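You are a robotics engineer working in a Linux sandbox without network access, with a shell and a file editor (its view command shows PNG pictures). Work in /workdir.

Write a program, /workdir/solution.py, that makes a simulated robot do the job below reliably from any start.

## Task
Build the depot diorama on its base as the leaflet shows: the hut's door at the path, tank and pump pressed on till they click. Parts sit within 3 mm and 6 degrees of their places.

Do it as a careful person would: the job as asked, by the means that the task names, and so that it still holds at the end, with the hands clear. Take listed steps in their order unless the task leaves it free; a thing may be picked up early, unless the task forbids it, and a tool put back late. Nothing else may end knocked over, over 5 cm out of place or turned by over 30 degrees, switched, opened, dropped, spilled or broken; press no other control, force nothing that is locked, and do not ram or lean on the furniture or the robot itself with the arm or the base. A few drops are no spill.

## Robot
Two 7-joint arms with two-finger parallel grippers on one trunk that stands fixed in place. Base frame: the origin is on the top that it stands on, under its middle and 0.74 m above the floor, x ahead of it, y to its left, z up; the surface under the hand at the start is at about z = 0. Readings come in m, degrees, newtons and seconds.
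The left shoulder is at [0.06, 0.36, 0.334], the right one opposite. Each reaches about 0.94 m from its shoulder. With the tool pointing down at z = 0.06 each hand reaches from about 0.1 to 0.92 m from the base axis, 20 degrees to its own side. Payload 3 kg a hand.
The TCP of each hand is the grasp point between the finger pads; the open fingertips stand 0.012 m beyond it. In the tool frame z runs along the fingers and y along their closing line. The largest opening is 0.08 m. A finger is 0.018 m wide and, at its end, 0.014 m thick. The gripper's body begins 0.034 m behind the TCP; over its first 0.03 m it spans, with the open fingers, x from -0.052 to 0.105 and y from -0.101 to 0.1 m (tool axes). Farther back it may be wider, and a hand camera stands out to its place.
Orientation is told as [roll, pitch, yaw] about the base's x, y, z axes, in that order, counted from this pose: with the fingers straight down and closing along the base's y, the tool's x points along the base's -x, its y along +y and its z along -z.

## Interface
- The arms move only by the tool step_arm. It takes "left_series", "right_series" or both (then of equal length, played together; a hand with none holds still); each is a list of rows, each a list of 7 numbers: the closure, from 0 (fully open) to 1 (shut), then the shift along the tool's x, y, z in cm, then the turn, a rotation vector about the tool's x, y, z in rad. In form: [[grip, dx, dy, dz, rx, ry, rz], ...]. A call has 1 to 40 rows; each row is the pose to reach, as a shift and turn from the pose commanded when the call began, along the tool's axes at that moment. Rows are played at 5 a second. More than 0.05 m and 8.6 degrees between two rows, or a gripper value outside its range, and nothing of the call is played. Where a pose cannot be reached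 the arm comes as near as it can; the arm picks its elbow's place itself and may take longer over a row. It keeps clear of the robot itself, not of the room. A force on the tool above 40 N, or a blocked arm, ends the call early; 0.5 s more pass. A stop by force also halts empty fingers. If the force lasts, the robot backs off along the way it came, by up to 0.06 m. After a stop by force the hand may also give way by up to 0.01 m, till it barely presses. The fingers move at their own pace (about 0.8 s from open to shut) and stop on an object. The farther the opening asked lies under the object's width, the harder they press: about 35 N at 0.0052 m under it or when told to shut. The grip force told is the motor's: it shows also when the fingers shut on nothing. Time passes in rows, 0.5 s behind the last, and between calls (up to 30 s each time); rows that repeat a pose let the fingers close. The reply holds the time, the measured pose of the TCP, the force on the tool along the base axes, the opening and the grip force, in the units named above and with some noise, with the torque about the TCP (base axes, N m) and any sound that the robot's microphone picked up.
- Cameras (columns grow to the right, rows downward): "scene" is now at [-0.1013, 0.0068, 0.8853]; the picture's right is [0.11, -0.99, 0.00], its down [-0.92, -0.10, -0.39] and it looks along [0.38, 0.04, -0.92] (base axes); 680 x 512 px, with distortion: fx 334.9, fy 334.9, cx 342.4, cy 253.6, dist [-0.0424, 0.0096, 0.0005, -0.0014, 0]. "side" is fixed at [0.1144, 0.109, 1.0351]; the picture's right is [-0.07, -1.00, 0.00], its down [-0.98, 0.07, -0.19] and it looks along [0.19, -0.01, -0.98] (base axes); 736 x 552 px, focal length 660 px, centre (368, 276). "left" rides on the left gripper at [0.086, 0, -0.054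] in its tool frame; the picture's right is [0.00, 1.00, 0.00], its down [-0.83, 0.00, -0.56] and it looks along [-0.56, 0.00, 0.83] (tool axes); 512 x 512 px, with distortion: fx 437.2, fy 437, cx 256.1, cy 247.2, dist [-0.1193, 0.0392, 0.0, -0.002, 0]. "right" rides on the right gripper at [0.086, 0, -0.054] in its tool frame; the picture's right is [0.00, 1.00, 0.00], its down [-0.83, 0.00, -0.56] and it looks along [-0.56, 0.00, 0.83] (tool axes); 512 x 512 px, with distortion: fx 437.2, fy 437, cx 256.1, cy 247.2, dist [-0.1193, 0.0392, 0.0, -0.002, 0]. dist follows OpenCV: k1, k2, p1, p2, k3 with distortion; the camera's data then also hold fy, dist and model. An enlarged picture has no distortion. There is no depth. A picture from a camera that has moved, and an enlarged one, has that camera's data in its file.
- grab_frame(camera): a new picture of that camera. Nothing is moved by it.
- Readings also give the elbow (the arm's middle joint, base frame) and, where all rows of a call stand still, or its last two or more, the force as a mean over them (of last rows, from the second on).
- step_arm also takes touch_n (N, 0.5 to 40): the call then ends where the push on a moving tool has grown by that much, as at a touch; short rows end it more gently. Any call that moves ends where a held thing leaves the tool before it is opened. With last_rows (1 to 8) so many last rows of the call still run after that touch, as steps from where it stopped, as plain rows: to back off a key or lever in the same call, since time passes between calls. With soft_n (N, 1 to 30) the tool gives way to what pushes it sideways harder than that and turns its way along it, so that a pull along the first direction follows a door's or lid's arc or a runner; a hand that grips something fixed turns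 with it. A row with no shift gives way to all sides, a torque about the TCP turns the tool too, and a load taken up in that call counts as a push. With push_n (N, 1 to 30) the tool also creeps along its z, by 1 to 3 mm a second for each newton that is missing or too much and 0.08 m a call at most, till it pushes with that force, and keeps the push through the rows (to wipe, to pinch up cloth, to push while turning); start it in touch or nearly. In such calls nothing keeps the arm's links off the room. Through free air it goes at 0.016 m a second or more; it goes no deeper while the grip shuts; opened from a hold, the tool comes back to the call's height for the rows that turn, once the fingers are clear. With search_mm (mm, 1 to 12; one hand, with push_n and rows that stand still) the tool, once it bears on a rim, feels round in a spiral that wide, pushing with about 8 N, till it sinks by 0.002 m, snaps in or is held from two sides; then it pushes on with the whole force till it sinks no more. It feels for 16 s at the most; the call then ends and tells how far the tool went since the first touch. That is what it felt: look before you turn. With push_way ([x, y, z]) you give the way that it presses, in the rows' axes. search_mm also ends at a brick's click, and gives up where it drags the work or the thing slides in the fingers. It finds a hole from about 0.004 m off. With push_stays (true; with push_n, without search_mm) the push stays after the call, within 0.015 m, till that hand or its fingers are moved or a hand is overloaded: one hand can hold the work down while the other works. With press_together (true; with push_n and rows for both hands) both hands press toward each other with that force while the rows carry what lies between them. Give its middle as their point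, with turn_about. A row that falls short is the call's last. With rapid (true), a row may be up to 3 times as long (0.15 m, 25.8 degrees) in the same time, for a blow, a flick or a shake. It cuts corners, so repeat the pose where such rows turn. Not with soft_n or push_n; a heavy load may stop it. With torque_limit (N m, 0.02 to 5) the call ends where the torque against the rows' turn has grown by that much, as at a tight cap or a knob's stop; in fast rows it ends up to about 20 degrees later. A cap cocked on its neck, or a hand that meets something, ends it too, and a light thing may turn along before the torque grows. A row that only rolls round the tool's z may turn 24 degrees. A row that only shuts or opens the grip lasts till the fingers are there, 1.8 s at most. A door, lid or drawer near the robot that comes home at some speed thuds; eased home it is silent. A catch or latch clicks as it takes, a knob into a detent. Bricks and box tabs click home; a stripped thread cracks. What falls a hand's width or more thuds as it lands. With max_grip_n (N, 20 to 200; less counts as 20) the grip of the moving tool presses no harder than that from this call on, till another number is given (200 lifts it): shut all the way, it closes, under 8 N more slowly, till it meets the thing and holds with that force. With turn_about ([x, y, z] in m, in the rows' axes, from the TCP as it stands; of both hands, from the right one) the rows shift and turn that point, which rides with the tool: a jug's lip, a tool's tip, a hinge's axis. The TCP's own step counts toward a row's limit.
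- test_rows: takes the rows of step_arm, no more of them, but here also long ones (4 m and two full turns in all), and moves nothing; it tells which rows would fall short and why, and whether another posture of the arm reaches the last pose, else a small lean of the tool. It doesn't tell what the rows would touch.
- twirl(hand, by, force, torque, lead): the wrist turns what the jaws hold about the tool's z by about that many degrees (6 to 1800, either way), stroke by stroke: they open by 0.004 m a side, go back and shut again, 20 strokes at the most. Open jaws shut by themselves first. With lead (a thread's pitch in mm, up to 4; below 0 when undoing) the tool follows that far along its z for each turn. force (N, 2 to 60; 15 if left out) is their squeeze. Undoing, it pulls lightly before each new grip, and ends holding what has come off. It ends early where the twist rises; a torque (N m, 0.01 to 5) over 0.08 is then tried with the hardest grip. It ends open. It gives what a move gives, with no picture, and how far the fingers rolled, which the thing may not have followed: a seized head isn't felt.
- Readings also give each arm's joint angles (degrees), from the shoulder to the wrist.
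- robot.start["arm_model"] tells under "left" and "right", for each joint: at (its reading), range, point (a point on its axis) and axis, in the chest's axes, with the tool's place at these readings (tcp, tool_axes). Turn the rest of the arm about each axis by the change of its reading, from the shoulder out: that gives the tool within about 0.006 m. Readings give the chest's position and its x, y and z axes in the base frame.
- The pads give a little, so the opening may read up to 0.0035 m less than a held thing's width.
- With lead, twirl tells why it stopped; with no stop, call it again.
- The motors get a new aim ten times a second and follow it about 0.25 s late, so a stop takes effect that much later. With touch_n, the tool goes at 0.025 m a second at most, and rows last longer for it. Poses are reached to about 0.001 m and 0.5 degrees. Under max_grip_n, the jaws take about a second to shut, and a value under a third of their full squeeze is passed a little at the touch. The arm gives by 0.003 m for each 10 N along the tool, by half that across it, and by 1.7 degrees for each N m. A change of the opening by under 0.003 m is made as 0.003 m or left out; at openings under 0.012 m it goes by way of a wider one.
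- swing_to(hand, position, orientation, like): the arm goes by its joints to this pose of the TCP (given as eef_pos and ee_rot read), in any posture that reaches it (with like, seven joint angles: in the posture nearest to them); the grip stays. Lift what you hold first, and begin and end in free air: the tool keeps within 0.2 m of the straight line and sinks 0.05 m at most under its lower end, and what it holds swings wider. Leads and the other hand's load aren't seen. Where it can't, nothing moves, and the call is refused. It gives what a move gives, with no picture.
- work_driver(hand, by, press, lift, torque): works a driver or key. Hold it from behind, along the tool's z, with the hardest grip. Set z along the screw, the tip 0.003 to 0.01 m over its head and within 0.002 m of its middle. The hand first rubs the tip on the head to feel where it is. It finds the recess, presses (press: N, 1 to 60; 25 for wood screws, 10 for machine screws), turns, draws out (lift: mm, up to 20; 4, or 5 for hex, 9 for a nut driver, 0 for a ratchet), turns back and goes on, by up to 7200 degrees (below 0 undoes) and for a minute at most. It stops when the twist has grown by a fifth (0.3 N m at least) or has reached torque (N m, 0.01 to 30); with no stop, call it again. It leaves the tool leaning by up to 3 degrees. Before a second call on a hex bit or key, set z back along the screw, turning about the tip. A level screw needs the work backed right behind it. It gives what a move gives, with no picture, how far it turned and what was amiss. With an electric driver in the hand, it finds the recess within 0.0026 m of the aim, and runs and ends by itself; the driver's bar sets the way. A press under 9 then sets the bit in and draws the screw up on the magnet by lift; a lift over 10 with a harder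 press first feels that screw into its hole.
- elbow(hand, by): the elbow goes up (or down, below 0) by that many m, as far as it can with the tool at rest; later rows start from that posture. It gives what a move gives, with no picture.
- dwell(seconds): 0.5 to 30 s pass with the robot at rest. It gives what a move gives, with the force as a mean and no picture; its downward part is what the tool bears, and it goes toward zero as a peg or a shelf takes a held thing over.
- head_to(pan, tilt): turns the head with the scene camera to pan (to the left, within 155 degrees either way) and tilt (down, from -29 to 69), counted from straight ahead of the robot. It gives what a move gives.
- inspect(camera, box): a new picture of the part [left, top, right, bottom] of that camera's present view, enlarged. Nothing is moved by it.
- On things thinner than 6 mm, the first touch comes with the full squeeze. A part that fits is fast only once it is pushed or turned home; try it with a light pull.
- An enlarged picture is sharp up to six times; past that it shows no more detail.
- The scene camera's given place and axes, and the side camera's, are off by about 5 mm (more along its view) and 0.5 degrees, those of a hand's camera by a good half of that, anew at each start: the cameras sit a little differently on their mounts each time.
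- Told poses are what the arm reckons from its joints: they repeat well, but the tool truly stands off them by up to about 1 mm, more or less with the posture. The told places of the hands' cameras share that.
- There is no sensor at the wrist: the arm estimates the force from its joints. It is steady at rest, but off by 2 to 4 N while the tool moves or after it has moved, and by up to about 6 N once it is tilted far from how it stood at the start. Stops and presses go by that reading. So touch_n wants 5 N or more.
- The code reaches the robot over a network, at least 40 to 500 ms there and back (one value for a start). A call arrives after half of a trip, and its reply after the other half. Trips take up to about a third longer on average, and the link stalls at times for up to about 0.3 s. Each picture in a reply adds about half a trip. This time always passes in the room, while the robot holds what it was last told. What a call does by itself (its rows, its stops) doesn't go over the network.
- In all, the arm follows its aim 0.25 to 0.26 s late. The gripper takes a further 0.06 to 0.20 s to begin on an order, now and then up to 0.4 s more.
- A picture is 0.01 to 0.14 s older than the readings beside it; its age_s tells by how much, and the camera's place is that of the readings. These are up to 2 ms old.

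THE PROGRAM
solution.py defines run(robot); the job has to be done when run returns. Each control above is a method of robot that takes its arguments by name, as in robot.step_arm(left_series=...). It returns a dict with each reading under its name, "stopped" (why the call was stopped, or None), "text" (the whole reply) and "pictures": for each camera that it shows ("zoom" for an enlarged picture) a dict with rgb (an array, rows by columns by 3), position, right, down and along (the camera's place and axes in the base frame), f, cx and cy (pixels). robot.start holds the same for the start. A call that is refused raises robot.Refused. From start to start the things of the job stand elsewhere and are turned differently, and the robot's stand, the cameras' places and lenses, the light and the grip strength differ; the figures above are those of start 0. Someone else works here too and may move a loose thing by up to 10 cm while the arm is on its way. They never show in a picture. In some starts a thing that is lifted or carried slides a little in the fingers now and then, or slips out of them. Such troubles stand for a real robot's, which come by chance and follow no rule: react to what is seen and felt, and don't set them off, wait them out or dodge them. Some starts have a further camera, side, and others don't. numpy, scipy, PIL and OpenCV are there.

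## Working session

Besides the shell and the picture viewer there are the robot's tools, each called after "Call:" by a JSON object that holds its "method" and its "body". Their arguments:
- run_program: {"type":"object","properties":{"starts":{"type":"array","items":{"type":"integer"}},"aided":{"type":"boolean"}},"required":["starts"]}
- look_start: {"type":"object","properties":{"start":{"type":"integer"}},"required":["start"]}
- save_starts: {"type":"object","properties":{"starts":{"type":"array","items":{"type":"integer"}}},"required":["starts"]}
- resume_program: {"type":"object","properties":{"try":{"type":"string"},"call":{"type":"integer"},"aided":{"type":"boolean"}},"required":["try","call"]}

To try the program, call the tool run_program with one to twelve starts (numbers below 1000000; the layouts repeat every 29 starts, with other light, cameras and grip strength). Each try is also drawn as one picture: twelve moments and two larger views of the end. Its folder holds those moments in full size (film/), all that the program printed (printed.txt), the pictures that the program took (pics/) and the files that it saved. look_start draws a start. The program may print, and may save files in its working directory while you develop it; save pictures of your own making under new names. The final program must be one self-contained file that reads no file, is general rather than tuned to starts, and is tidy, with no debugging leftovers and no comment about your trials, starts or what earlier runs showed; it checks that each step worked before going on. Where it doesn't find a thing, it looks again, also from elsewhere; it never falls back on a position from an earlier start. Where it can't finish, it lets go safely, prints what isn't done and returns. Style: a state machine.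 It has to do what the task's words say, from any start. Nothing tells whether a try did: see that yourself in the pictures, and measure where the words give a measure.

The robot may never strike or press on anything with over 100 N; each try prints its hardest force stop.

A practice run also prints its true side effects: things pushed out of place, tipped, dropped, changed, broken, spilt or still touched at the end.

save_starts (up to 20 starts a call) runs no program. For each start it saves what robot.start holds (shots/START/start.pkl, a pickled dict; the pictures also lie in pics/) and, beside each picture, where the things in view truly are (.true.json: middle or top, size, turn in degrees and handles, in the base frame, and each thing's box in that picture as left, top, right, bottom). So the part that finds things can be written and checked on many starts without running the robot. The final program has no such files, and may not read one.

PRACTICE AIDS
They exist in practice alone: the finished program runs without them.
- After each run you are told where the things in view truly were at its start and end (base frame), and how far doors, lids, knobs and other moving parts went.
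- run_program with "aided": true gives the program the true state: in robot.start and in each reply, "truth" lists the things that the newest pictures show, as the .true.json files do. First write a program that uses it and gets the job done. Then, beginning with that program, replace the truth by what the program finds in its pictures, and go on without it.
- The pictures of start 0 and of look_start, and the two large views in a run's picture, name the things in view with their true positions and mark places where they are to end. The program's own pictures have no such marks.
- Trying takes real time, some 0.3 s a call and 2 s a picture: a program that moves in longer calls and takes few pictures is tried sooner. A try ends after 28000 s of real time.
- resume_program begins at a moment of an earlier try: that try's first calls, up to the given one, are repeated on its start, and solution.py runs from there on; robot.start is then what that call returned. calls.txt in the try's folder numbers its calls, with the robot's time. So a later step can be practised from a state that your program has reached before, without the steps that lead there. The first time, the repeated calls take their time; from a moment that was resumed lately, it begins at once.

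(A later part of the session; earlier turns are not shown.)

Call:
{"method": "run_program", "body": {"starts": [57,58,59,60,61,62,63,64,65,66,67,68]}}

```text
start 57: the program ran to its end; ended at 969 s after 499 calls; force stops 0; side effects: none; picture: runs/029_start57/film.png
truly, at the start (base frame, m): diorama base middle [0.393, 0.16, 0.034], turned -94.0 degrees; door wall middle [0.358, 0.427, 0.036], turned -93.0 degrees; window wall middle [0.462, 0.422, 0.036], turned -93.0 degrees; end wall middle [0.306, 0.429, 0.036], turned -93.0 degrees; end wall middle [0.41, 0.425, 0.036], turned -93.0 degrees; hut roof middle [0.151, 0.143, 0.024], turned 96.0 degrees; stove pipe middle [0.457, -0.132, 0.029], turned 48.0 degrees; tower trestle middle [0.159, -0.214, 0.048], turned 63.0 degrees; telegraph pole middle [0.495, -0.044, 0.078], turned -92.0 degrees; fir tree middle [0.516, -0.235, 0.063], turned -162.0 degrees; picket fence middle [0.25, -0.05, 0.033], turned -92.0 degrees; picket fence middle [0.31, -0.052, 0.033], turned -92.0 degrees; water tank middle [0.376, -0.159, 0.029], turned -95.0 degrees; fuel pump middle [0.27, -0.115, 0.017], turned -92.0 degrees; diorama leaflet middle [0.649, 0.194, 0.133], turned -91.0 degrees; nose case middle [0.457, -0.402, 0.024], turned -91.0 degrees
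truly, at the end (base frame, m): diorama base middle [0.393, 0.16, 0.034], turned -94.0 degrees; door wall middle [0.406, 0.222, 0.052], turned -94.0 degrees; window wall middle [0.473, 0.217, 0.052], turned -94.0 degrees; end wall middle [0.443, 0.269, 0.052], turned 176.0 degrees; end wall middle [0.436, 0.169, 0.052], turned 176.0 degrees; hut roof middle [0.44, 0.22, 0.097], turned -94.0 degrees; stove pipe middle [0.44, 0.22, 0.128], turned 170.0 degrees; tower trestle middle [0.445, 0.095, 0.058], turned -94.0 degrees; telegraph pole middle [0.368, 0.279, 0.08], turned -94.0 degrees; fir tree middle [0.38, 0.057, 0.073], turned -61.0 degrees; picket fence middle [0.312, 0.164, 0.035], turned -94.0 degrees; picket fence middle [0.305, 0.075, 0.035], turned -94.0 degrees; water tank middle [0.445, 0.095, 0.115], turned -139.0 degrees; fuel pump middle [0.363, 0.135, 0.05], turned 32.0 degrees
The diorama is built.

start 58: the program ran to its end; ended at 922 s after 539 calls; force stops 0; side effects: none; picture: runs/029_start58/film.png
truly, at the start (base frame, m): diorama base middle [0.341, 0.143, 0.034], turned -98.0 degrees; door wall middle [0.353, 0.423, 0.036], turned -94.0 degrees; window wall middle [0.457, 0.416, 0.036], turned -94.0 degrees; end wall middle [0.302, 0.427, 0.036], turned -94.0 degrees; end wall middle [0.405, 0.42, 0.036], turned -94.0 degrees; hut roof middle [0.118, 0.164, 0.024], turned 141.0 degrees; stove pipe middle [0.491, -0.18, 0.011], turned 25.0 degrees; tower trestle middle [0.16, 0.008, 0.048], turned 146.0 degrees; telegraph pole middle [0.458, -0.071, 0.078], turned -95.0 degrees; fir tree middle [0.423, -0.205, 0.071], turned 12.0 degrees; picket fence middle [0.214, -0.064, 0.033], turned -95.0 degrees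; picket fence middle [0.274, -0.069, 0.033], turned -95.0 degrees; water tank middle [0.342, -0.148, 0.029], turned 160.0 degrees; fuel pump middle [0.045, -0.116, 0.009], turned -166.0 degrees; diorama leaflet middle [0.622, 0.11, 0.133], turned -97.0 degrees; yard parts board middle [0.332, -0.112, 0.012], turned -95.0 degrees
truly, at the end (base frame, m): diorama base middle [0.34, 0.143, 0.034], turned -98.0 degrees; door wall middle [0.356, 0.204, 0.052], turned 82.0 degrees; window wall middle [0.424, 0.194, 0.052], turned -98.0 degrees; end wall middle [0.397, 0.248, 0.052], turned -7.0 degrees; end wall middle [0.384, 0.15, 0.052], turned 172.0 degrees; hut roof middle [0.391, 0.2, 0.097], turned 83.0 degrees; stove pipe middle [0.391, 0.199, 0.128], turned 175.0 degrees; tower trestle middle [0.388, 0.074, 0.058], turned -7.0 degrees; telegraph pole middle [0.322, 0.262, 0.08], turned -97.0 degrees; fir tree middle [0.321, 0.041, 0.073], turned 72.0 degrees; picket fence middle [0.259, 0.152, 0.035], turned 82.0 degrees; picket fence middle [0.247, 0.062, 0.035], turned -98.0 degrees; water tank middle [0.388, 0.074, 0.115], turned -1.0 degrees; fuel pump middle [0.309, 0.119, 0.05], turned -57.0 degrees
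Could not go to the part and check that it is still there: the pipe has been moved.
Could not go to the part and check that it is still there: there is no room at the pump.
The diorama is built.

start 59: the program ran to its end; ended at 803 s after 514 calls; force stops 0; side effects: none; picture: runs/029_start59/film.png
truly, at the start (base frame, m): diorama base middle [0.329, 0.283, 0.034], turned -28.0 degrees; door wall middle [0.386, 0.557, 0.036], turned -94.0 degrees; window wall middle [0.489, 0.549, 0.036], turned -94.0 degrees; end wall middle [0.334, 0.56, 0.036], turned -94.0 degrees; end wall middle [0.437, 0.553, 0.036], turned -94.0 degrees; hut roof middle [0.139, 0.533, 0.024], turned 39.0 degrees; stove pipe middle [0.311, -0.12, 0.006], turned 70.0 degrees; tower trestle middle [0.048, 0.189, 0.048], turned -4.0 degrees; telegraph pole middle [0.464, 0.061, 0.078], turned -94.0 degrees; fir tree middle [0.383, 0.067, 0.071], turned 6.0 degrees; picket fence middle [0.22, 0.062, 0.033], turned -94.0 degrees; picket fence middle [0.28, 0.058, 0.033], turned -94.0 degrees; water tank middle [0.412, -0.013, 0.029], turned 121.0 degrees; fuel pump middle [0.291, -0.054, 0.017], turned 102.0 degrees; diorama leaflet middle [0.631, 0.254, 0.133], turned -93.0 degrees; hut parts board middle [0.364, 0.558, 0.011], turned -94.0 degrees
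truly, at the end (base frame, m): diorama base middle [0.329, 0.283, 0.034], turned -28.0 degrees; door wall middle [0.277, 0.319, 0.052], turned 152.0 degrees; window wall middle [0.309, 0.379, 0.052], turned 152.0 degrees; end wall middle [0.337, 0.326, 0.052], turned -118.0 degrees; end wall middle [0.248, 0.372, 0.052], turned -118.0 degrees; hut roof middle [0.293, 0.349, 0.097], turned -28.0 degrees; stove pipe middle [0.294, 0.349, 0.128], turned 139.0 degrees; tower trestle middle [0.41, 0.304, 0.058], turned 62.0 degrees; telegraph pole middle [0.21, 0.307, 0.08], turned -28.0 degrees; fir tree middle [0.418, 0.23, 0.073], turned -175.0 degrees; picket fence middle [0.292, 0.21, 0.035], turned 152.0 degrees; picket fence middle [0.373, 0.168, 0.035], turned -28.0 degrees; water tank middle [0.41, 0.304, 0.115], turned 25.0 degrees; fuel pump middle [0.34, 0.245, 0.05], turned 48.0 degrees
The diorama is built.

start 60: the program ran to its end; ended at 836 s after 472 calls; force stops 0; side effects: none; picture: runs/029_start60/film.png
truly, at the start (base frame, m): diorama base middle [0.394, 0.287, 0.034], turned -90.0 degrees; door wall middle [0.358, 0.549, 0.036], turned -94.0 degrees; window wall middle [0.461, 0.541, 0.036], turned -94.0 degrees; end wall middle [0.306, 0.553, 0.036], turned -94.0 degrees; end wall middle [0.409, 0.545, 0.036], turned -94.0 degrees; hut roof middle [0.216, 0.516, 0.032], turned -19.0 degrees; stove pipe middle [0.24, 0.272, 0.007], turned 45.0 degrees; tower trestle middle [0.177, 0.185, 0.048], turned 174.0 degrees; telegraph pole middle [0.474, 0.079, 0.078], turned -94.0 degrees; fir tree middle [0.553, -0.051, 0.063], turned 58.0 degrees; picket fence middle [0.23, 0.082, 0.033], turned -94.0 degrees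; picket fence middle [0.289, 0.078, 0.033], turned -94.0 degrees; water tank middle [0.349, 0.0, 0.029], turned -99.0 degrees; fuel pump middle [0.129, 0.008, 0.009], turned -164.0 degrees; hut parts board middle [0.336, 0.551, 0.011], turned -94.0 degrees; diorama leaflet middle [0.632, 0.281, 0.133], turned -94.0 degrees
truly, at the end (base frame, m): diorama base middle [0.394, 0.287, 0.034], turned -90.0 degrees; door wall middle [0.402, 0.348, 0.052], turned 90.0 degrees; window wall middle [0.47, 0.348, 0.052], turned -90.0 degrees; end wall middle [0.436, 0.398, 0.052], turned 180.0 degrees; end wall middle [0.436, 0.298, 0.052], turned 0.0 degrees; hut roof middle [0.436, 0.348, 0.097], turned 90.0 degrees; stove pipe middle [0.436, 0.348, 0.128], turned -138.0 degrees; tower trestle middle [0.45, 0.224, 0.058], turned 90.0 degrees; telegraph pole middle [0.36, 0.403, 0.08], turned -90.0 degrees; fir tree middle [0.387, 0.183, 0.073], turned 104.0 degrees; picket fence middle [0.312, 0.285, 0.035], turned -90.0 degrees; picket fence middle [0.312, 0.195, 0.035], turned -90.0 degrees; water tank middle [0.45, 0.224, 0.115], turned 139.0 degrees; fuel pump middle [0.366, 0.259, 0.05], turned -133.0 degrees
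The diorama is built.

start 61: the program ran to its end; ended at 893 s after 499 calls; force stops 0; side effects: none; picture: runs/029_start61/film.png
truly, at the start (base frame, m): diorama base middle [0.343, 0.056, 0.034], turned -92.0 degrees; door wall middle [0.38, 0.317, 0.036], turned -89.0 degrees; window wall middle [0.484, 0.319, 0.036], turned -89.0 degrees; end wall middle [0.328, 0.316, 0.036], turned -89.0 degrees; end wall middle [0.432, 0.318, 0.036], turned -89.0 degrees; hut roof middle [0.112, 0.2, 0.024], turned 50.0 degrees; stove pipe middle [0.467, -0.37, 0.006], turned -102.0 degrees; tower trestle middle [0.188, -0.068, 0.048], turned -103.0 degrees; telegraph pole middle [0.49, -0.157, 0.078], turned -89.0 degrees; fir tree middle [0.422, -0.156, 0.071], turned -113.0 degrees; picket fence middle [0.246, -0.175, 0.033], turned -89.0 degrees; picket fence middle [0.306, -0.174, 0.033], turned -89.0 degrees; water tank middle [0.357, -0.277, 0.029], turned -7.0 degrees; fuel pump middle [0.307, -0.264, 0.034], turned -89.0 degrees; diorama leaflet middle [0.635, -0.012, 0.133], turned -88.0 degrees; nose case middle [0.464, -0.515, 0.024], turned -89.0 degrees
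truly, at the end (base frame, m): diorama base middle [0.343, 0.055, 0.034], turned -92.0 degrees; door wall middle [0.353, 0.117, 0.052], turned -92.0 degrees; window wall middle [0.421, 0.115, 0.052], turned 88.0 degrees; end wall middle [0.389, 0.166, 0.052], turned 178.0 degrees; end wall middle [0.386, 0.066, 0.052], turned 178.0 degrees; hut roof middle [0.388, 0.116, 0.097], turned 88.0 degrees; stove pipe middle [0.388, 0.116, 0.128], turned -18.0 degrees; tower trestle middle [0.397, -0.008, 0.058], turned -2.0 degrees; telegraph pole middle [0.313, 0.172, 0.08], turned -92.0 degrees; fir tree middle [0.334, -0.049, 0.073], turned -135.0 degrees; picket fence middle [0.261, 0.055, 0.035], turned -92.0 degrees; picket fence middle [0.258, -0.034, 0.035], turned -92.0 degrees; water tank middle [0.397, -0.008, 0.115], turned -32.0 degrees; fuel pump middle [0.314, 0.028, 0.05], turned -18.0 degrees
Could not go to the part and check that it is still there: the end wall is gone from its place.
Could not line it up with its seat: the end wall may have slid in the fingers.
The diorama is built.

start 62: the program ran to its end; ended at 826 s after 443 calls; force stops 0; side effects: none; picture: runs/029_start62/film.png
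truly, at the start (base frame, m): diorama base middle [0.357, 0.032, 0.034], turned -92.0 degrees; door wall middle [0.343, 0.321, 0.036], turned -98.0 degrees; window wall middle [0.446, 0.307, 0.036], turned -98.0 degrees; end wall middle [0.292, 0.328, 0.036], turned -98.0 degrees; end wall middle [0.395, 0.314, 0.036], turned -98.0 degrees; hut roof middle [0.134, 0.059, 0.024], turned 97.0 degrees; stove pipe middle [0.101, -0.225, 0.006], turned -30.0 degrees; tower trestle middle [0.391, -0.364, 0.048], turned 80.0 degrees; telegraph pole middle [0.478, -0.186, 0.078], turned -94.0 degrees; fir tree middle [0.574, -0.339, 0.063], turned -179.0 degrees; picket fence middle [0.234, -0.181, 0.033], turned -94.0 degrees; picket fence middle [0.294, -0.186, 0.033], turned -94.0 degrees; water tank middle [0.408, -0.213, 0.029], turned -66.0 degrees; fuel pump middle [0.269, -0.266, 0.017], turned 122.0 degrees; diorama leaflet middle [0.638, 0.016, 0.133], turned -94.0 degrees; yard parts board middle [0.353, -0.228, 0.012], turned -94.0 degrees
truly, at the end (base frame, m): diorama base middle [0.357, 0.032, 0.034], turned -91.0 degrees; door wall middle [0.367, 0.094, 0.052], turned 89.0 degrees; window wall middle [0.434, 0.093, 0.052], turned 88.0 degrees; end wall middle [0.402, 0.144, 0.052], turned -1.0 degrees; end wall middle [0.399, 0.044, 0.052], turned 179.0 degrees; hut roof middle [0.134, 0.059, 0.024], turned 97.0 degrees; stove pipe middle [0.101, -0.225, 0.006], turned -30.0 degrees; tower trestle middle [0.411, -0.031, 0.058], turned 88.0 degrees; telegraph pole middle [0.326, 0.149, 0.08], turned -91.0 degrees; fir tree middle [0.348, -0.072, 0.073], turned 50.0 degrees; picket fence middle [0.275, 0.032, 0.035], turned -91.0 degrees; picket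 fence middle [0.273, -0.058, 0.035], turned -91.0 degrees; water tank middle [0.411, -0.031, 0.115], turned 13.0 degrees; fuel pump middle [0.328, 0.005, 0.05], turned 108.0 degrees
Could not line it up with its seat: the end wall may have slid in the fingers.
Could not line it up with its seat: the door wall may have slid in the fingers.
Could not choose the hand and the grip: no grip on the roof has room.
Could not choose the hand and the grip: no grip on the roof has room.
Could not choose the hand and the grip: no grip on the roof has room.
Could not choose the hand and the grip: no grip on the roof has room.
Could not choose the hand and the grip: no grip on the roof has room.
Could not choose the hand and the grip: no grip on the roof has room.
Could not choose the hand and the grip: no grip on the roof has room.
Could not choose the hand and the grip: no grip on the roof has room.
Could not choose the hand and the grip: no grip on the roof has room.
Could not choose the hand and the grip: no grip on the roof has room.
Could not choose the hand and the grip: no grip on the roof has room.
Could not choose the hand and the grip: no grip on the roof has room.
Not done: roof, pipe.

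start 63: the program ran to its end; ended at 955 s after 551 calls; force stops 0; side effects: none; picture: runs/029_start63/film.png
truly, at the start (base frame, m): diorama base middle [0.362, 0.365, 0.034], turned 168.0 degrees; door wall middle [0.365, 0.618, 0.036], turned -94.0 degrees; window wall middle [0.469, 0.61, 0.036], turned -94.0 degrees; end wall middle [0.313, 0.621, 0.036], turned -94.0 degrees; end wall middle [0.417, 0.614, 0.036], turned -94.0 degrees; hut roof middle [0.171, 0.594, 0.029], turned 77.0 degrees; stove pipe middle [0.563, -0.058, 0.006], turned -154.0 degrees; tower trestle middle [0.117, -0.003, 0.048], turned 81.0 degrees; telegraph pole middle [0.495, 0.14, 0.078], turned -90.0 degrees; fir tree middle [0.149, 0.083, 0.063], turned -25.0 degrees; picket fence middle [0.251, 0.127, 0.033], turned -90.0 degrees; picket fence middle [0.311, 0.127, 0.033], turned -90.0 degrees; water tank middle [0.37, 0.158, 0.029], turned -94.0 degrees; fuel pump middle [0.283, 0.157, 0.017], turned 55.0 degrees; hut parts board middle [0.343, 0.619, 0.011], turned -94.0 degrees; diorama leaflet middle [0.648, 0.355, 0.133], turned -90.0 degrees
truly, at the end (base frame, m): diorama base middle [0.362, 0.366, 0.034], turned 168.0 degrees; door wall middle [0.421, 0.345, 0.052], turned 168.0 degrees; window wall middle [0.406, 0.279, 0.052], turned 168.0 degrees; end wall middle [0.462, 0.301, 0.052], turned 78.0 degrees; end wall middle [0.365, 0.322, 0.052], turned -102.0 degrees; hut roof middle [0.414, 0.312, 0.097], turned -12.0 degrees; stove pipe middle [0.414, 0.312, 0.128], turned 4.0 degrees; tower trestle middle [0.289, 0.325, 0.058], turned -102.0 degrees; telegraph pole middle [0.482, 0.374, 0.08], turned -12.0 degrees; fir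 tree middle [0.262, 0.394, 0.073], turned 33.0 degrees; picket fence middle [0.377, 0.446, 0.035], turned -12.0 degrees; picket fence middle [0.289, 0.466, 0.035], turned -12.0 degrees; water tank middle [0.289, 0.325, 0.115], turned -91.0 degrees; fuel pump middle [0.34, 0.399, 0.05], turned -56.0 degrees
Could not go to the part and check that it is still there: the end wall is gone from its place.
Could not grip it and lift it: the fingers did not close on the pump.
Could not go to the part and check that it is still there: the pole has been moved.
The diorama is built.

start 64: the program ran to its end; ended at 1361 s after 667 calls; force stops 0; side effects: none; picture: runs/029_start64/film.png
truly, at the start (base frame, m): diorama base middle [0.365, 0.435, 0.034], turned -96.0 degrees; door wall middle [0.426, 0.68, 0.036], turned -94.0 degrees; window wall middle [0.53, 0.672, 0.036], turned -94.0 degrees; end wall middle [0.374, 0.684, 0.036], turned -94.0 degrees; end wall middle [0.478, 0.676, 0.036], turned -94.0 degrees; hut roof middle [0.162, 0.657, 0.024], turned 175.0 degrees; stove pipe middle [0.096, 0.171, 0.006], turned 81.0 degrees; tower trestle middle [0.33, 0.019, 0.048], turned -35.0 degrees; telegraph pole middle [0.496, 0.201, 0.078], turned -95.0 degrees; fir tree middle [0.447, 0.003, 0.063], turned -7.0 degrees; picket fence middle [0.252, 0.207, 0.033], turned -95.0 degrees; picket fence middle [0.312, 0.202, 0.033], turned -95.0 degrees; water tank middle [0.442, 0.188, 0.029], turned 71.0 degrees; fuel pump middle [0.28, 0.164, 0.017], turned -90.0 degrees; nose case middle [0.436, -0.155, 0.024], turned -95.0 degrees; hut parts board middle [0.404, 0.682, 0.011], turned -94.0 degrees
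truly, at the end (base frame, m): diorama base middle [0.365, 0.435, 0.034], turned -96.0 degrees; door wall middle [0.379, 0.496, 0.052], turned -96.0 degrees; window wall middle [0.447, 0.488, 0.052], turned 84.0 degrees; end wall middle [0.419, 0.542, 0.052], turned 174.0 degrees; end wall middle [0.408, 0.442, 0.052], turned 174.0 degrees; hut roof middle [0.413, 0.491, 0.097], turned 84.0 degrees; stove pipe middle [0.413, 0.492, 0.128], turned -61.0 degrees; tower trestle middle [0.414, 0.367, 0.058], turned 174.0 degrees; telegraph pole middle [0.344, 0.554, 0.08], turned 84.0 degrees; fir tree middle [0.348, 0.332, 0.073], turned 25.0 degrees; picket fence middle [0.283, 0.442, 0.035], turned -96.0 degrees; picket fence middle [0.273, 0.352, 0.035], turned -96.0 degrees; water tank middle [0.414, 0.367, 0.115], turned 177.0 degrees; fuel pump middle [0.334, 0.41, 0.05], turned 13.0 degrees
Could not line it up with its seat: the end wall may have slid in the fingers.
Could not choose the hand and the grip: no grip on the pump has room.
Could not go to the part and check that it is still there: there is no room at the pump.
Could not choose the hand and the grip: no grip on the pump has room.
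The diorama is built.

start 65: the program ran to its end; ended at 947 s after 561 calls; force stops 0; side effects: none; picture: runs/029_start65/film.png
truly, at the start (base frame, m): diorama base middle [0.329, 0.083, 0.034], turned -176.0 degrees; door wall middle [0.313, 0.328, 0.036], turned -89.0 degrees; window wall middle [0.417, 0.331, 0.036], turned -89.0 degrees; end wall middle [0.261, 0.327, 0.036], turned -89.0 degrees; end wall middle [0.365, 0.33, 0.036], turned -89.0 degrees; hut roof middle [0.186, 0.386, 0.032], turned -88.0 degrees; stove pipe middle [0.48, -0.325, 0.006], turned 158.0 degrees; tower trestle middle [0.588, -0.311, 0.048], turned -10.0 degrees; telegraph pole middle [0.511, -0.117, 0.078], turned -84.0 degrees; fir tree middle [0.123, -0.039, 0.063], turned -152.0 degrees; picket fence middle [0.27, -0.155, 0.033], turned -84.0 degrees; picket fence middle [0.329, -0.149, 0.033], turned -84.0 degrees; water tank middle [0.443, -0.218, 0.029], turned 5.0 degrees; fuel pump middle [0.358, -0.212, 0.017], turned -72.0 degrees; diorama leaflet middle [0.62, 0.165, 0.133], turned -82.0 degrees; yard parts board middle [0.395, -0.181, 0.012], turned -84.0 degrees
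truly, at the end (base frame, m): diorama base middle [0.329, 0.083, 0.034], turned -176.0 degrees; door wall middle [0.391, 0.08, 0.052], turned 4.0 degrees; window wall middle [0.396, 0.012, 0.052], turned 4.0 degrees; end wall middle [0.444, 0.049, 0.052], turned 94.0 degrees; end wall middle [0.344, 0.043, 0.052], turned 94.0 degrees; hut roof middle [0.394, 0.047, 0.097], turned 4.0 degrees; stove pipe middle [0.394, 0.047, 0.128], turned -74.0 degrees; tower trestle middle [0.271, 0.023, 0.058], turned -86.0 degrees; telegraph pole middle [0.442, 0.126, 0.08], turned -175.0 degrees; fir tree middle [0.225, 0.082, 0.073], turned 143.0 degrees; picket fence middle [0.321, 0.165, 0.035], turned 4.0 degrees; picket fence middle [0.231, 0.159, 0.035], turned -176.0 degrees; water tank middle [0.271, 0.023, 0.115], turned 113.0 degrees; fuel pump middle [0.299, 0.109, 0.05], turned -72.0 degrees
Could not line it up with its seat: the window wall may have slid in the fingers.
Could not go to the part and check that it is still there: the end wall is gone from its place.
The diorama is built.

start 66: the program ran to its end; ended at 880 s after 492 calls; force stops 0; side effects: none; picture: runs/029_start66/film.png
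truly, at the start (base frame, m): diorama base middle [0.38, 0.065, 0.034], turned -92.0 degrees; door wall middle [0.345, 0.318, 0.036], turned -89.0 degrees; window wall middle [0.449, 0.32, 0.036], turned -89.0 degrees; end wall middle [0.293, 0.317, 0.036], turned -89.0 degrees; end wall middle [0.397, 0.319, 0.036], turned -89.0 degrees; hut roof middle [0.096, 0.217, 0.024], turned 48.0 degrees; stove pipe middle [0.536, -0.264, 0.006], turned 162.0 degrees; tower trestle middle [0.588, -0.208, 0.048], turned -90.0 degrees; telegraph pole middle [0.412, -0.162, 0.078], turned -85.0 degrees; fir tree middle [0.327, -0.17, 0.071], turned -88.0 degrees; picket fence middle [0.17, -0.195, 0.033], turned -85.0 degrees; picket fence middle [0.23, -0.191, 0.033], turned -85.0 degrees; water tank middle [0.319, -0.261, 0.029], turned -100.0 degrees; fuel pump middle [0.237, -0.28, 0.034], turned -85.0 degrees; diorama leaflet middle [0.637, 0.062, 0.133], turned -88.0 degrees; propeller middle [0.358, -0.428, 0.016], turned 0.0 degrees
truly, at the end (base frame, m): diorama base middle [0.38, 0.065, 0.034], turned -92.0 degrees; door wall middle [0.39, 0.127, 0.052], turned -92.0 degrees; window wall middle [0.458, 0.125, 0.052], turned 88.0 degrees; end wall middle [0.425, 0.176, 0.052], turned -2.0 degrees; end wall middle [0.422, 0.076, 0.052], turned -2.0 degrees; hut roof middle [0.423, 0.127, 0.097], turned 88.0 degrees; stove pipe middle [0.424, 0.127, 0.128], turned -80.0 degrees; tower trestle middle [0.434, 0.002, 0.058], turned -91.0 degrees; telegraph pole middle [0.349, 0.182, 0.08], turned -92.0 degrees; fir tree middle [0.371, -0.038, 0.073], turned -165.0 degrees; picket fence middle [0.298, 0.065, 0.035], turned 88.0 degrees; picket fence middle [0.296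, -0.025, 0.035], turned -92.0 degrees; water tank middle [0.434, 0.002, 0.115], turned -77.0 degrees; fuel pump middle [0.351, 0.038, 0.05], turned 88.0 degrees
Could not grip it and lift it: the fingers did not close on the roof.
Could not ease it in and push it home: the tree does not go in.
The diorama is built.

start 67: the program ran to its end; ended at 915 s after 477 calls; force stops 0; side effects: none; picture: runs/029_start67/film.png
truly, at the start (base frame, m): diorama base middle [0.398, 0.073, 0.034], turned -92.0 degrees; door wall middle [0.359, 0.324, 0.036], turned -88.0 degrees; window wall middle [0.463, 0.328, 0.036], turned -88.0 degrees; end wall middle [0.307, 0.323, 0.036], turned -88.0 degrees; end wall middle [0.411, 0.326, 0.036], turned -88.0 degrees; hut roof middle [0.235, 0.39, 0.032], turned 176.0 degrees; stove pipe middle [0.239, 0.054, 0.006], turned -64.0 degrees; tower trestle middle [0.063, -0.107, 0.048], turned -125.0 degrees; telegraph pole middle [0.492, -0.161, 0.078], turned -85.0 degrees; fir tree middle [0.638, -0.171, 0.063], turned -17.0 degrees; picket fence middle [0.251, -0.198, 0.033], turned -85.0 degrees; picket fence middle [0.311, -0.192, 0.033], turned -85.0 degrees; water tank middle [0.421, -0.297, 0.029], turned 36.0 degrees; fuel pump middle [0.334, -0.266, 0.017], turned -5.0 degrees; diorama leaflet middle [0.641, 0.113, 0.133], turned -88.0 degrees; hut parts board middle [0.337, 0.324, 0.011], turned -88.0 degrees
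truly, at the end (base frame, m): diorama base middle [0.398, 0.073, 0.034], turned -92.0 degrees; door wall middle [0.408, 0.135, 0.052], turned -92.0 degrees; window wall middle [0.476, 0.133, 0.052], turned -92.0 degrees; end wall middle [0.444, 0.184, 0.052], turned -2.0 degrees; end wall middle [0.441, 0.084, 0.052], turned -2.0 degrees; hut roof middle [0.441, 0.135, 0.097], turned 88.0 degrees; stove pipe middle [0.441, 0.135, 0.128], turned -15.0 degrees; tower trestle middle [0.452, 0.009, 0.058], turned 178.0 degrees; telegraph pole middle [0.368, 0.19, 0.08], turned 89.0 degrees; fir tree middle [0.389, -0.031, 0.073], turned 1.0 degrees; picket fence middle [0.316, 0.073, 0.035], turned -92.0 degrees; picket fence middle [0.313, -0.017, 0.035], turned -92.0 degrees; water tank middle [0.452, 0.009, 0.115], turned -138.0 degrees; fuel pump middle [0.369, 0.046, 0.05], turned -139.0 degrees
Could not line it up with its seat: the end wall may have slid in the fingers.
Could not go to the part and check that it is still there: the tank has been moved.
The diorama is built.

start 68: the program ran to its end; ended at 1036 s after 481 calls; force stops 0; side effects: none; picture: runs/029_start68/film.png
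truly, at the start (base frame, m): diorama base middle [0.307, 0.139, 0.034], turned -176.0 degrees; door wall middle [0.319, 0.405, 0.036], turned -85.0 degrees; window wall middle [0.422, 0.414, 0.036], turned -85.0 degrees; end wall middle [0.267, 0.401, 0.036], turned -85.0 degrees; end wall middle [0.371, 0.409, 0.036], turned -85.0 degrees; hut roof middle [0.205, 0.374, 0.032], turned 87.0 degrees; stove pipe middle [0.573, -0.156, 0.006], turned -58.0 degrees; tower trestle middle [0.122, -0.178, 0.048], turned -118.0 degrees; telegraph pole middle [0.469, -0.058, 0.078], turned -89.0 degrees; fir tree middle [0.421, -0.251, 0.063], turned -84.0 degrees; picket fence middle [0.225, -0.075, 0.033], turned -89.0 degrees; picket fence middle [0.285, -0.075, 0.033], turned -89.0 degrees; water tank middle [0.397, -0.124, 0.029], turned 162.0 degrees; fuel pump middle [0.152, -0.112, 0.009], turned 9.0 degrees; diorama leaflet middle [0.615, 0.139, 0.133], turned -87.0 degrees; nose case middle [0.444, -0.413, 0.024], turned -89.0 degrees
truly, at the end (base frame, m): diorama base middle [0.307, 0.139, 0.034], turned -176.0 degrees; door wall middle [0.37, 0.135, 0.052], turned 4.0 degrees; window wall middle [0.375, 0.067, 0.052], turned 4.0 degrees; end wall middle [0.422, 0.105, 0.052], turned 94.0 degrees; end wall middle [0.323, 0.098, 0.052], turned -86.0 degrees; hut roof middle [0.373, 0.102, 0.097], turned -176.0 degrees; stove pipe middle [0.373, 0.102, 0.128], turned 79.0 degrees; tower trestle middle [0.25, 0.078, 0.058], turned 94.0 degrees; telegraph pole middle [0.42, 0.181, 0.08], turned 4.0 degrees; fir tree middle [0.203, 0.137, 0.073], turned -71.0 degrees; picket fence middle [0.299, 0.22, 0.035], turned 4.0 degrees; picket fence middle [0.209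, 0.214, 0.035], turned -175.0 degrees; water tank middle [0.25, 0.078, 0.115], turned 88.0 degrees; fuel pump middle [0.277, 0.165, 0.05], turned -161.0 degrees
The diorama is built.
```

```bash
cd /workdir; ls src dev; wc -l src/*.py
```

```text
dev:
W0.pkl
__pycache__
ba.pkl
ba.py
build.py
debug.py
det.pkl
dropper.py
drops.py
edit.py
f.sh
fits.py
greens.py
lg.py
lint.py
meas.py
meas2.py
mont.py
mosaic.npy
mosaic.py
old.py
ortho.py
pm.py
resume.py
sh.sh
side.py
sol.py
survey.py
t_alb.py
t_blem.py
t_close.py
t_col.py
t_det.py
t_drag.py
t_fing.py
t_fit.py
t_flip.py
t_free.py
t_hold.py
t_hold2.py
t_insp.py
t_kin.py
t_lean.py
t_lying.py
t_one.py
t_overlap.py
t_probe.py
t_q.py
t_slide.py
t_study.py
t_survey.py
t_wit.py
things.py
tmp.py
tmp0.py
tmp1.py
top.py
truth0.pkl
viz.py
why.py
why2.py
why3.py
worlds.py
x_fine.py
x_margin.py
x_show.py
x_survey.py
xlib.py

src:
a_head.py
b_shapes.py
c_vision.py
d_arm.py
e_rig.py
f_search.py
g_room.py
h_space.py
i_plan.py
j_steps.py
k_crew.py
l_build.py
    93 src/a_head.py
   349 src/b_shapes.py
   238 src/c_vision.py
   175 src/d_arm.py
   132 src/e_rig.py
   225 src/f_search.py
   344 src/g_room.py
   205 src/h_space.py
   434 src/i_plan.py
    78 src/j_steps.py
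   276 src/k_crew.py
   459 src/l_build.py
  3008 total
```

```bash
cd /workdir; ls runs | tail -14; cat runs/029_start62/printed.txt; ls runs/029_start62 runs/029_start62/pics | head -60
```

```text
028_start55
028_start56
029_start57
029_start58
029_start59
029_start60
029_start61
029_start62
029_start63
029_start64
029_start65
029_start66
029_start67
029_start68
Could not line it up with its seat: the end wall may have slid in the fingers.
Could not line it up with its seat: the door wall may have slid in the fingers.
Could not choose the hand and the grip: no grip on the roof has room.
Could not choose the hand and the grip: no grip on the roof has room.
Could not choose the hand and the grip: no grip on the roof has room.
Could not choose the hand and the grip: no grip on the roof has room.
Could not choose the hand and the grip: no grip on the roof has room.
Could not choose the hand and the grip: no grip on the roof has room.
Could not choose the hand and the grip: no grip on the roof has room.
Could not choose the hand and the grip: no grip on the roof has room.
Could not choose the hand and the grip: no grip on the roof has room.
Could not choose the hand and the grip: no grip on the roof has room.
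Could not choose the hand and the grip: no grip on the roof has room.
Could not choose the hand and the grip: no grip on the roof has room.
Not done: roof, pipe.
runs/029_start62:
calls.txt
film
film.png
pics
printed.txt
solution.py

runs/029_start62/pics:
000_left.json
000_left.png
000_right.json
000_right.png
000_scene.json
000_scene.png
000_side.json
000_side.png
006_scene.json
006_scene.png
007_zoom.json
007_zoom.png
009_zoom.json
009_zoom.png
010_zoom.json
010_zoom.png
011_zoom.json
011_zoom.png
012_left.json
012_left.png
013_right.json
013_right.png
018_left.json
018_left.png
022_left.json
022_left.png
028_left.json
028_left.png
035_left.json
035_left.png
041_left.json
041_left.png
043_left.json
043_left.png
044_zoom.json
044_zoom.png
059_left.json
059_left.png
071_right.json
071_right.png
077_right.json
077_right.png
082_right.json
082_right.png
083_right.json
083_right.png
087_zoom.json
087_zoom.png
091_right.json
091_right.png
095_right.json
```

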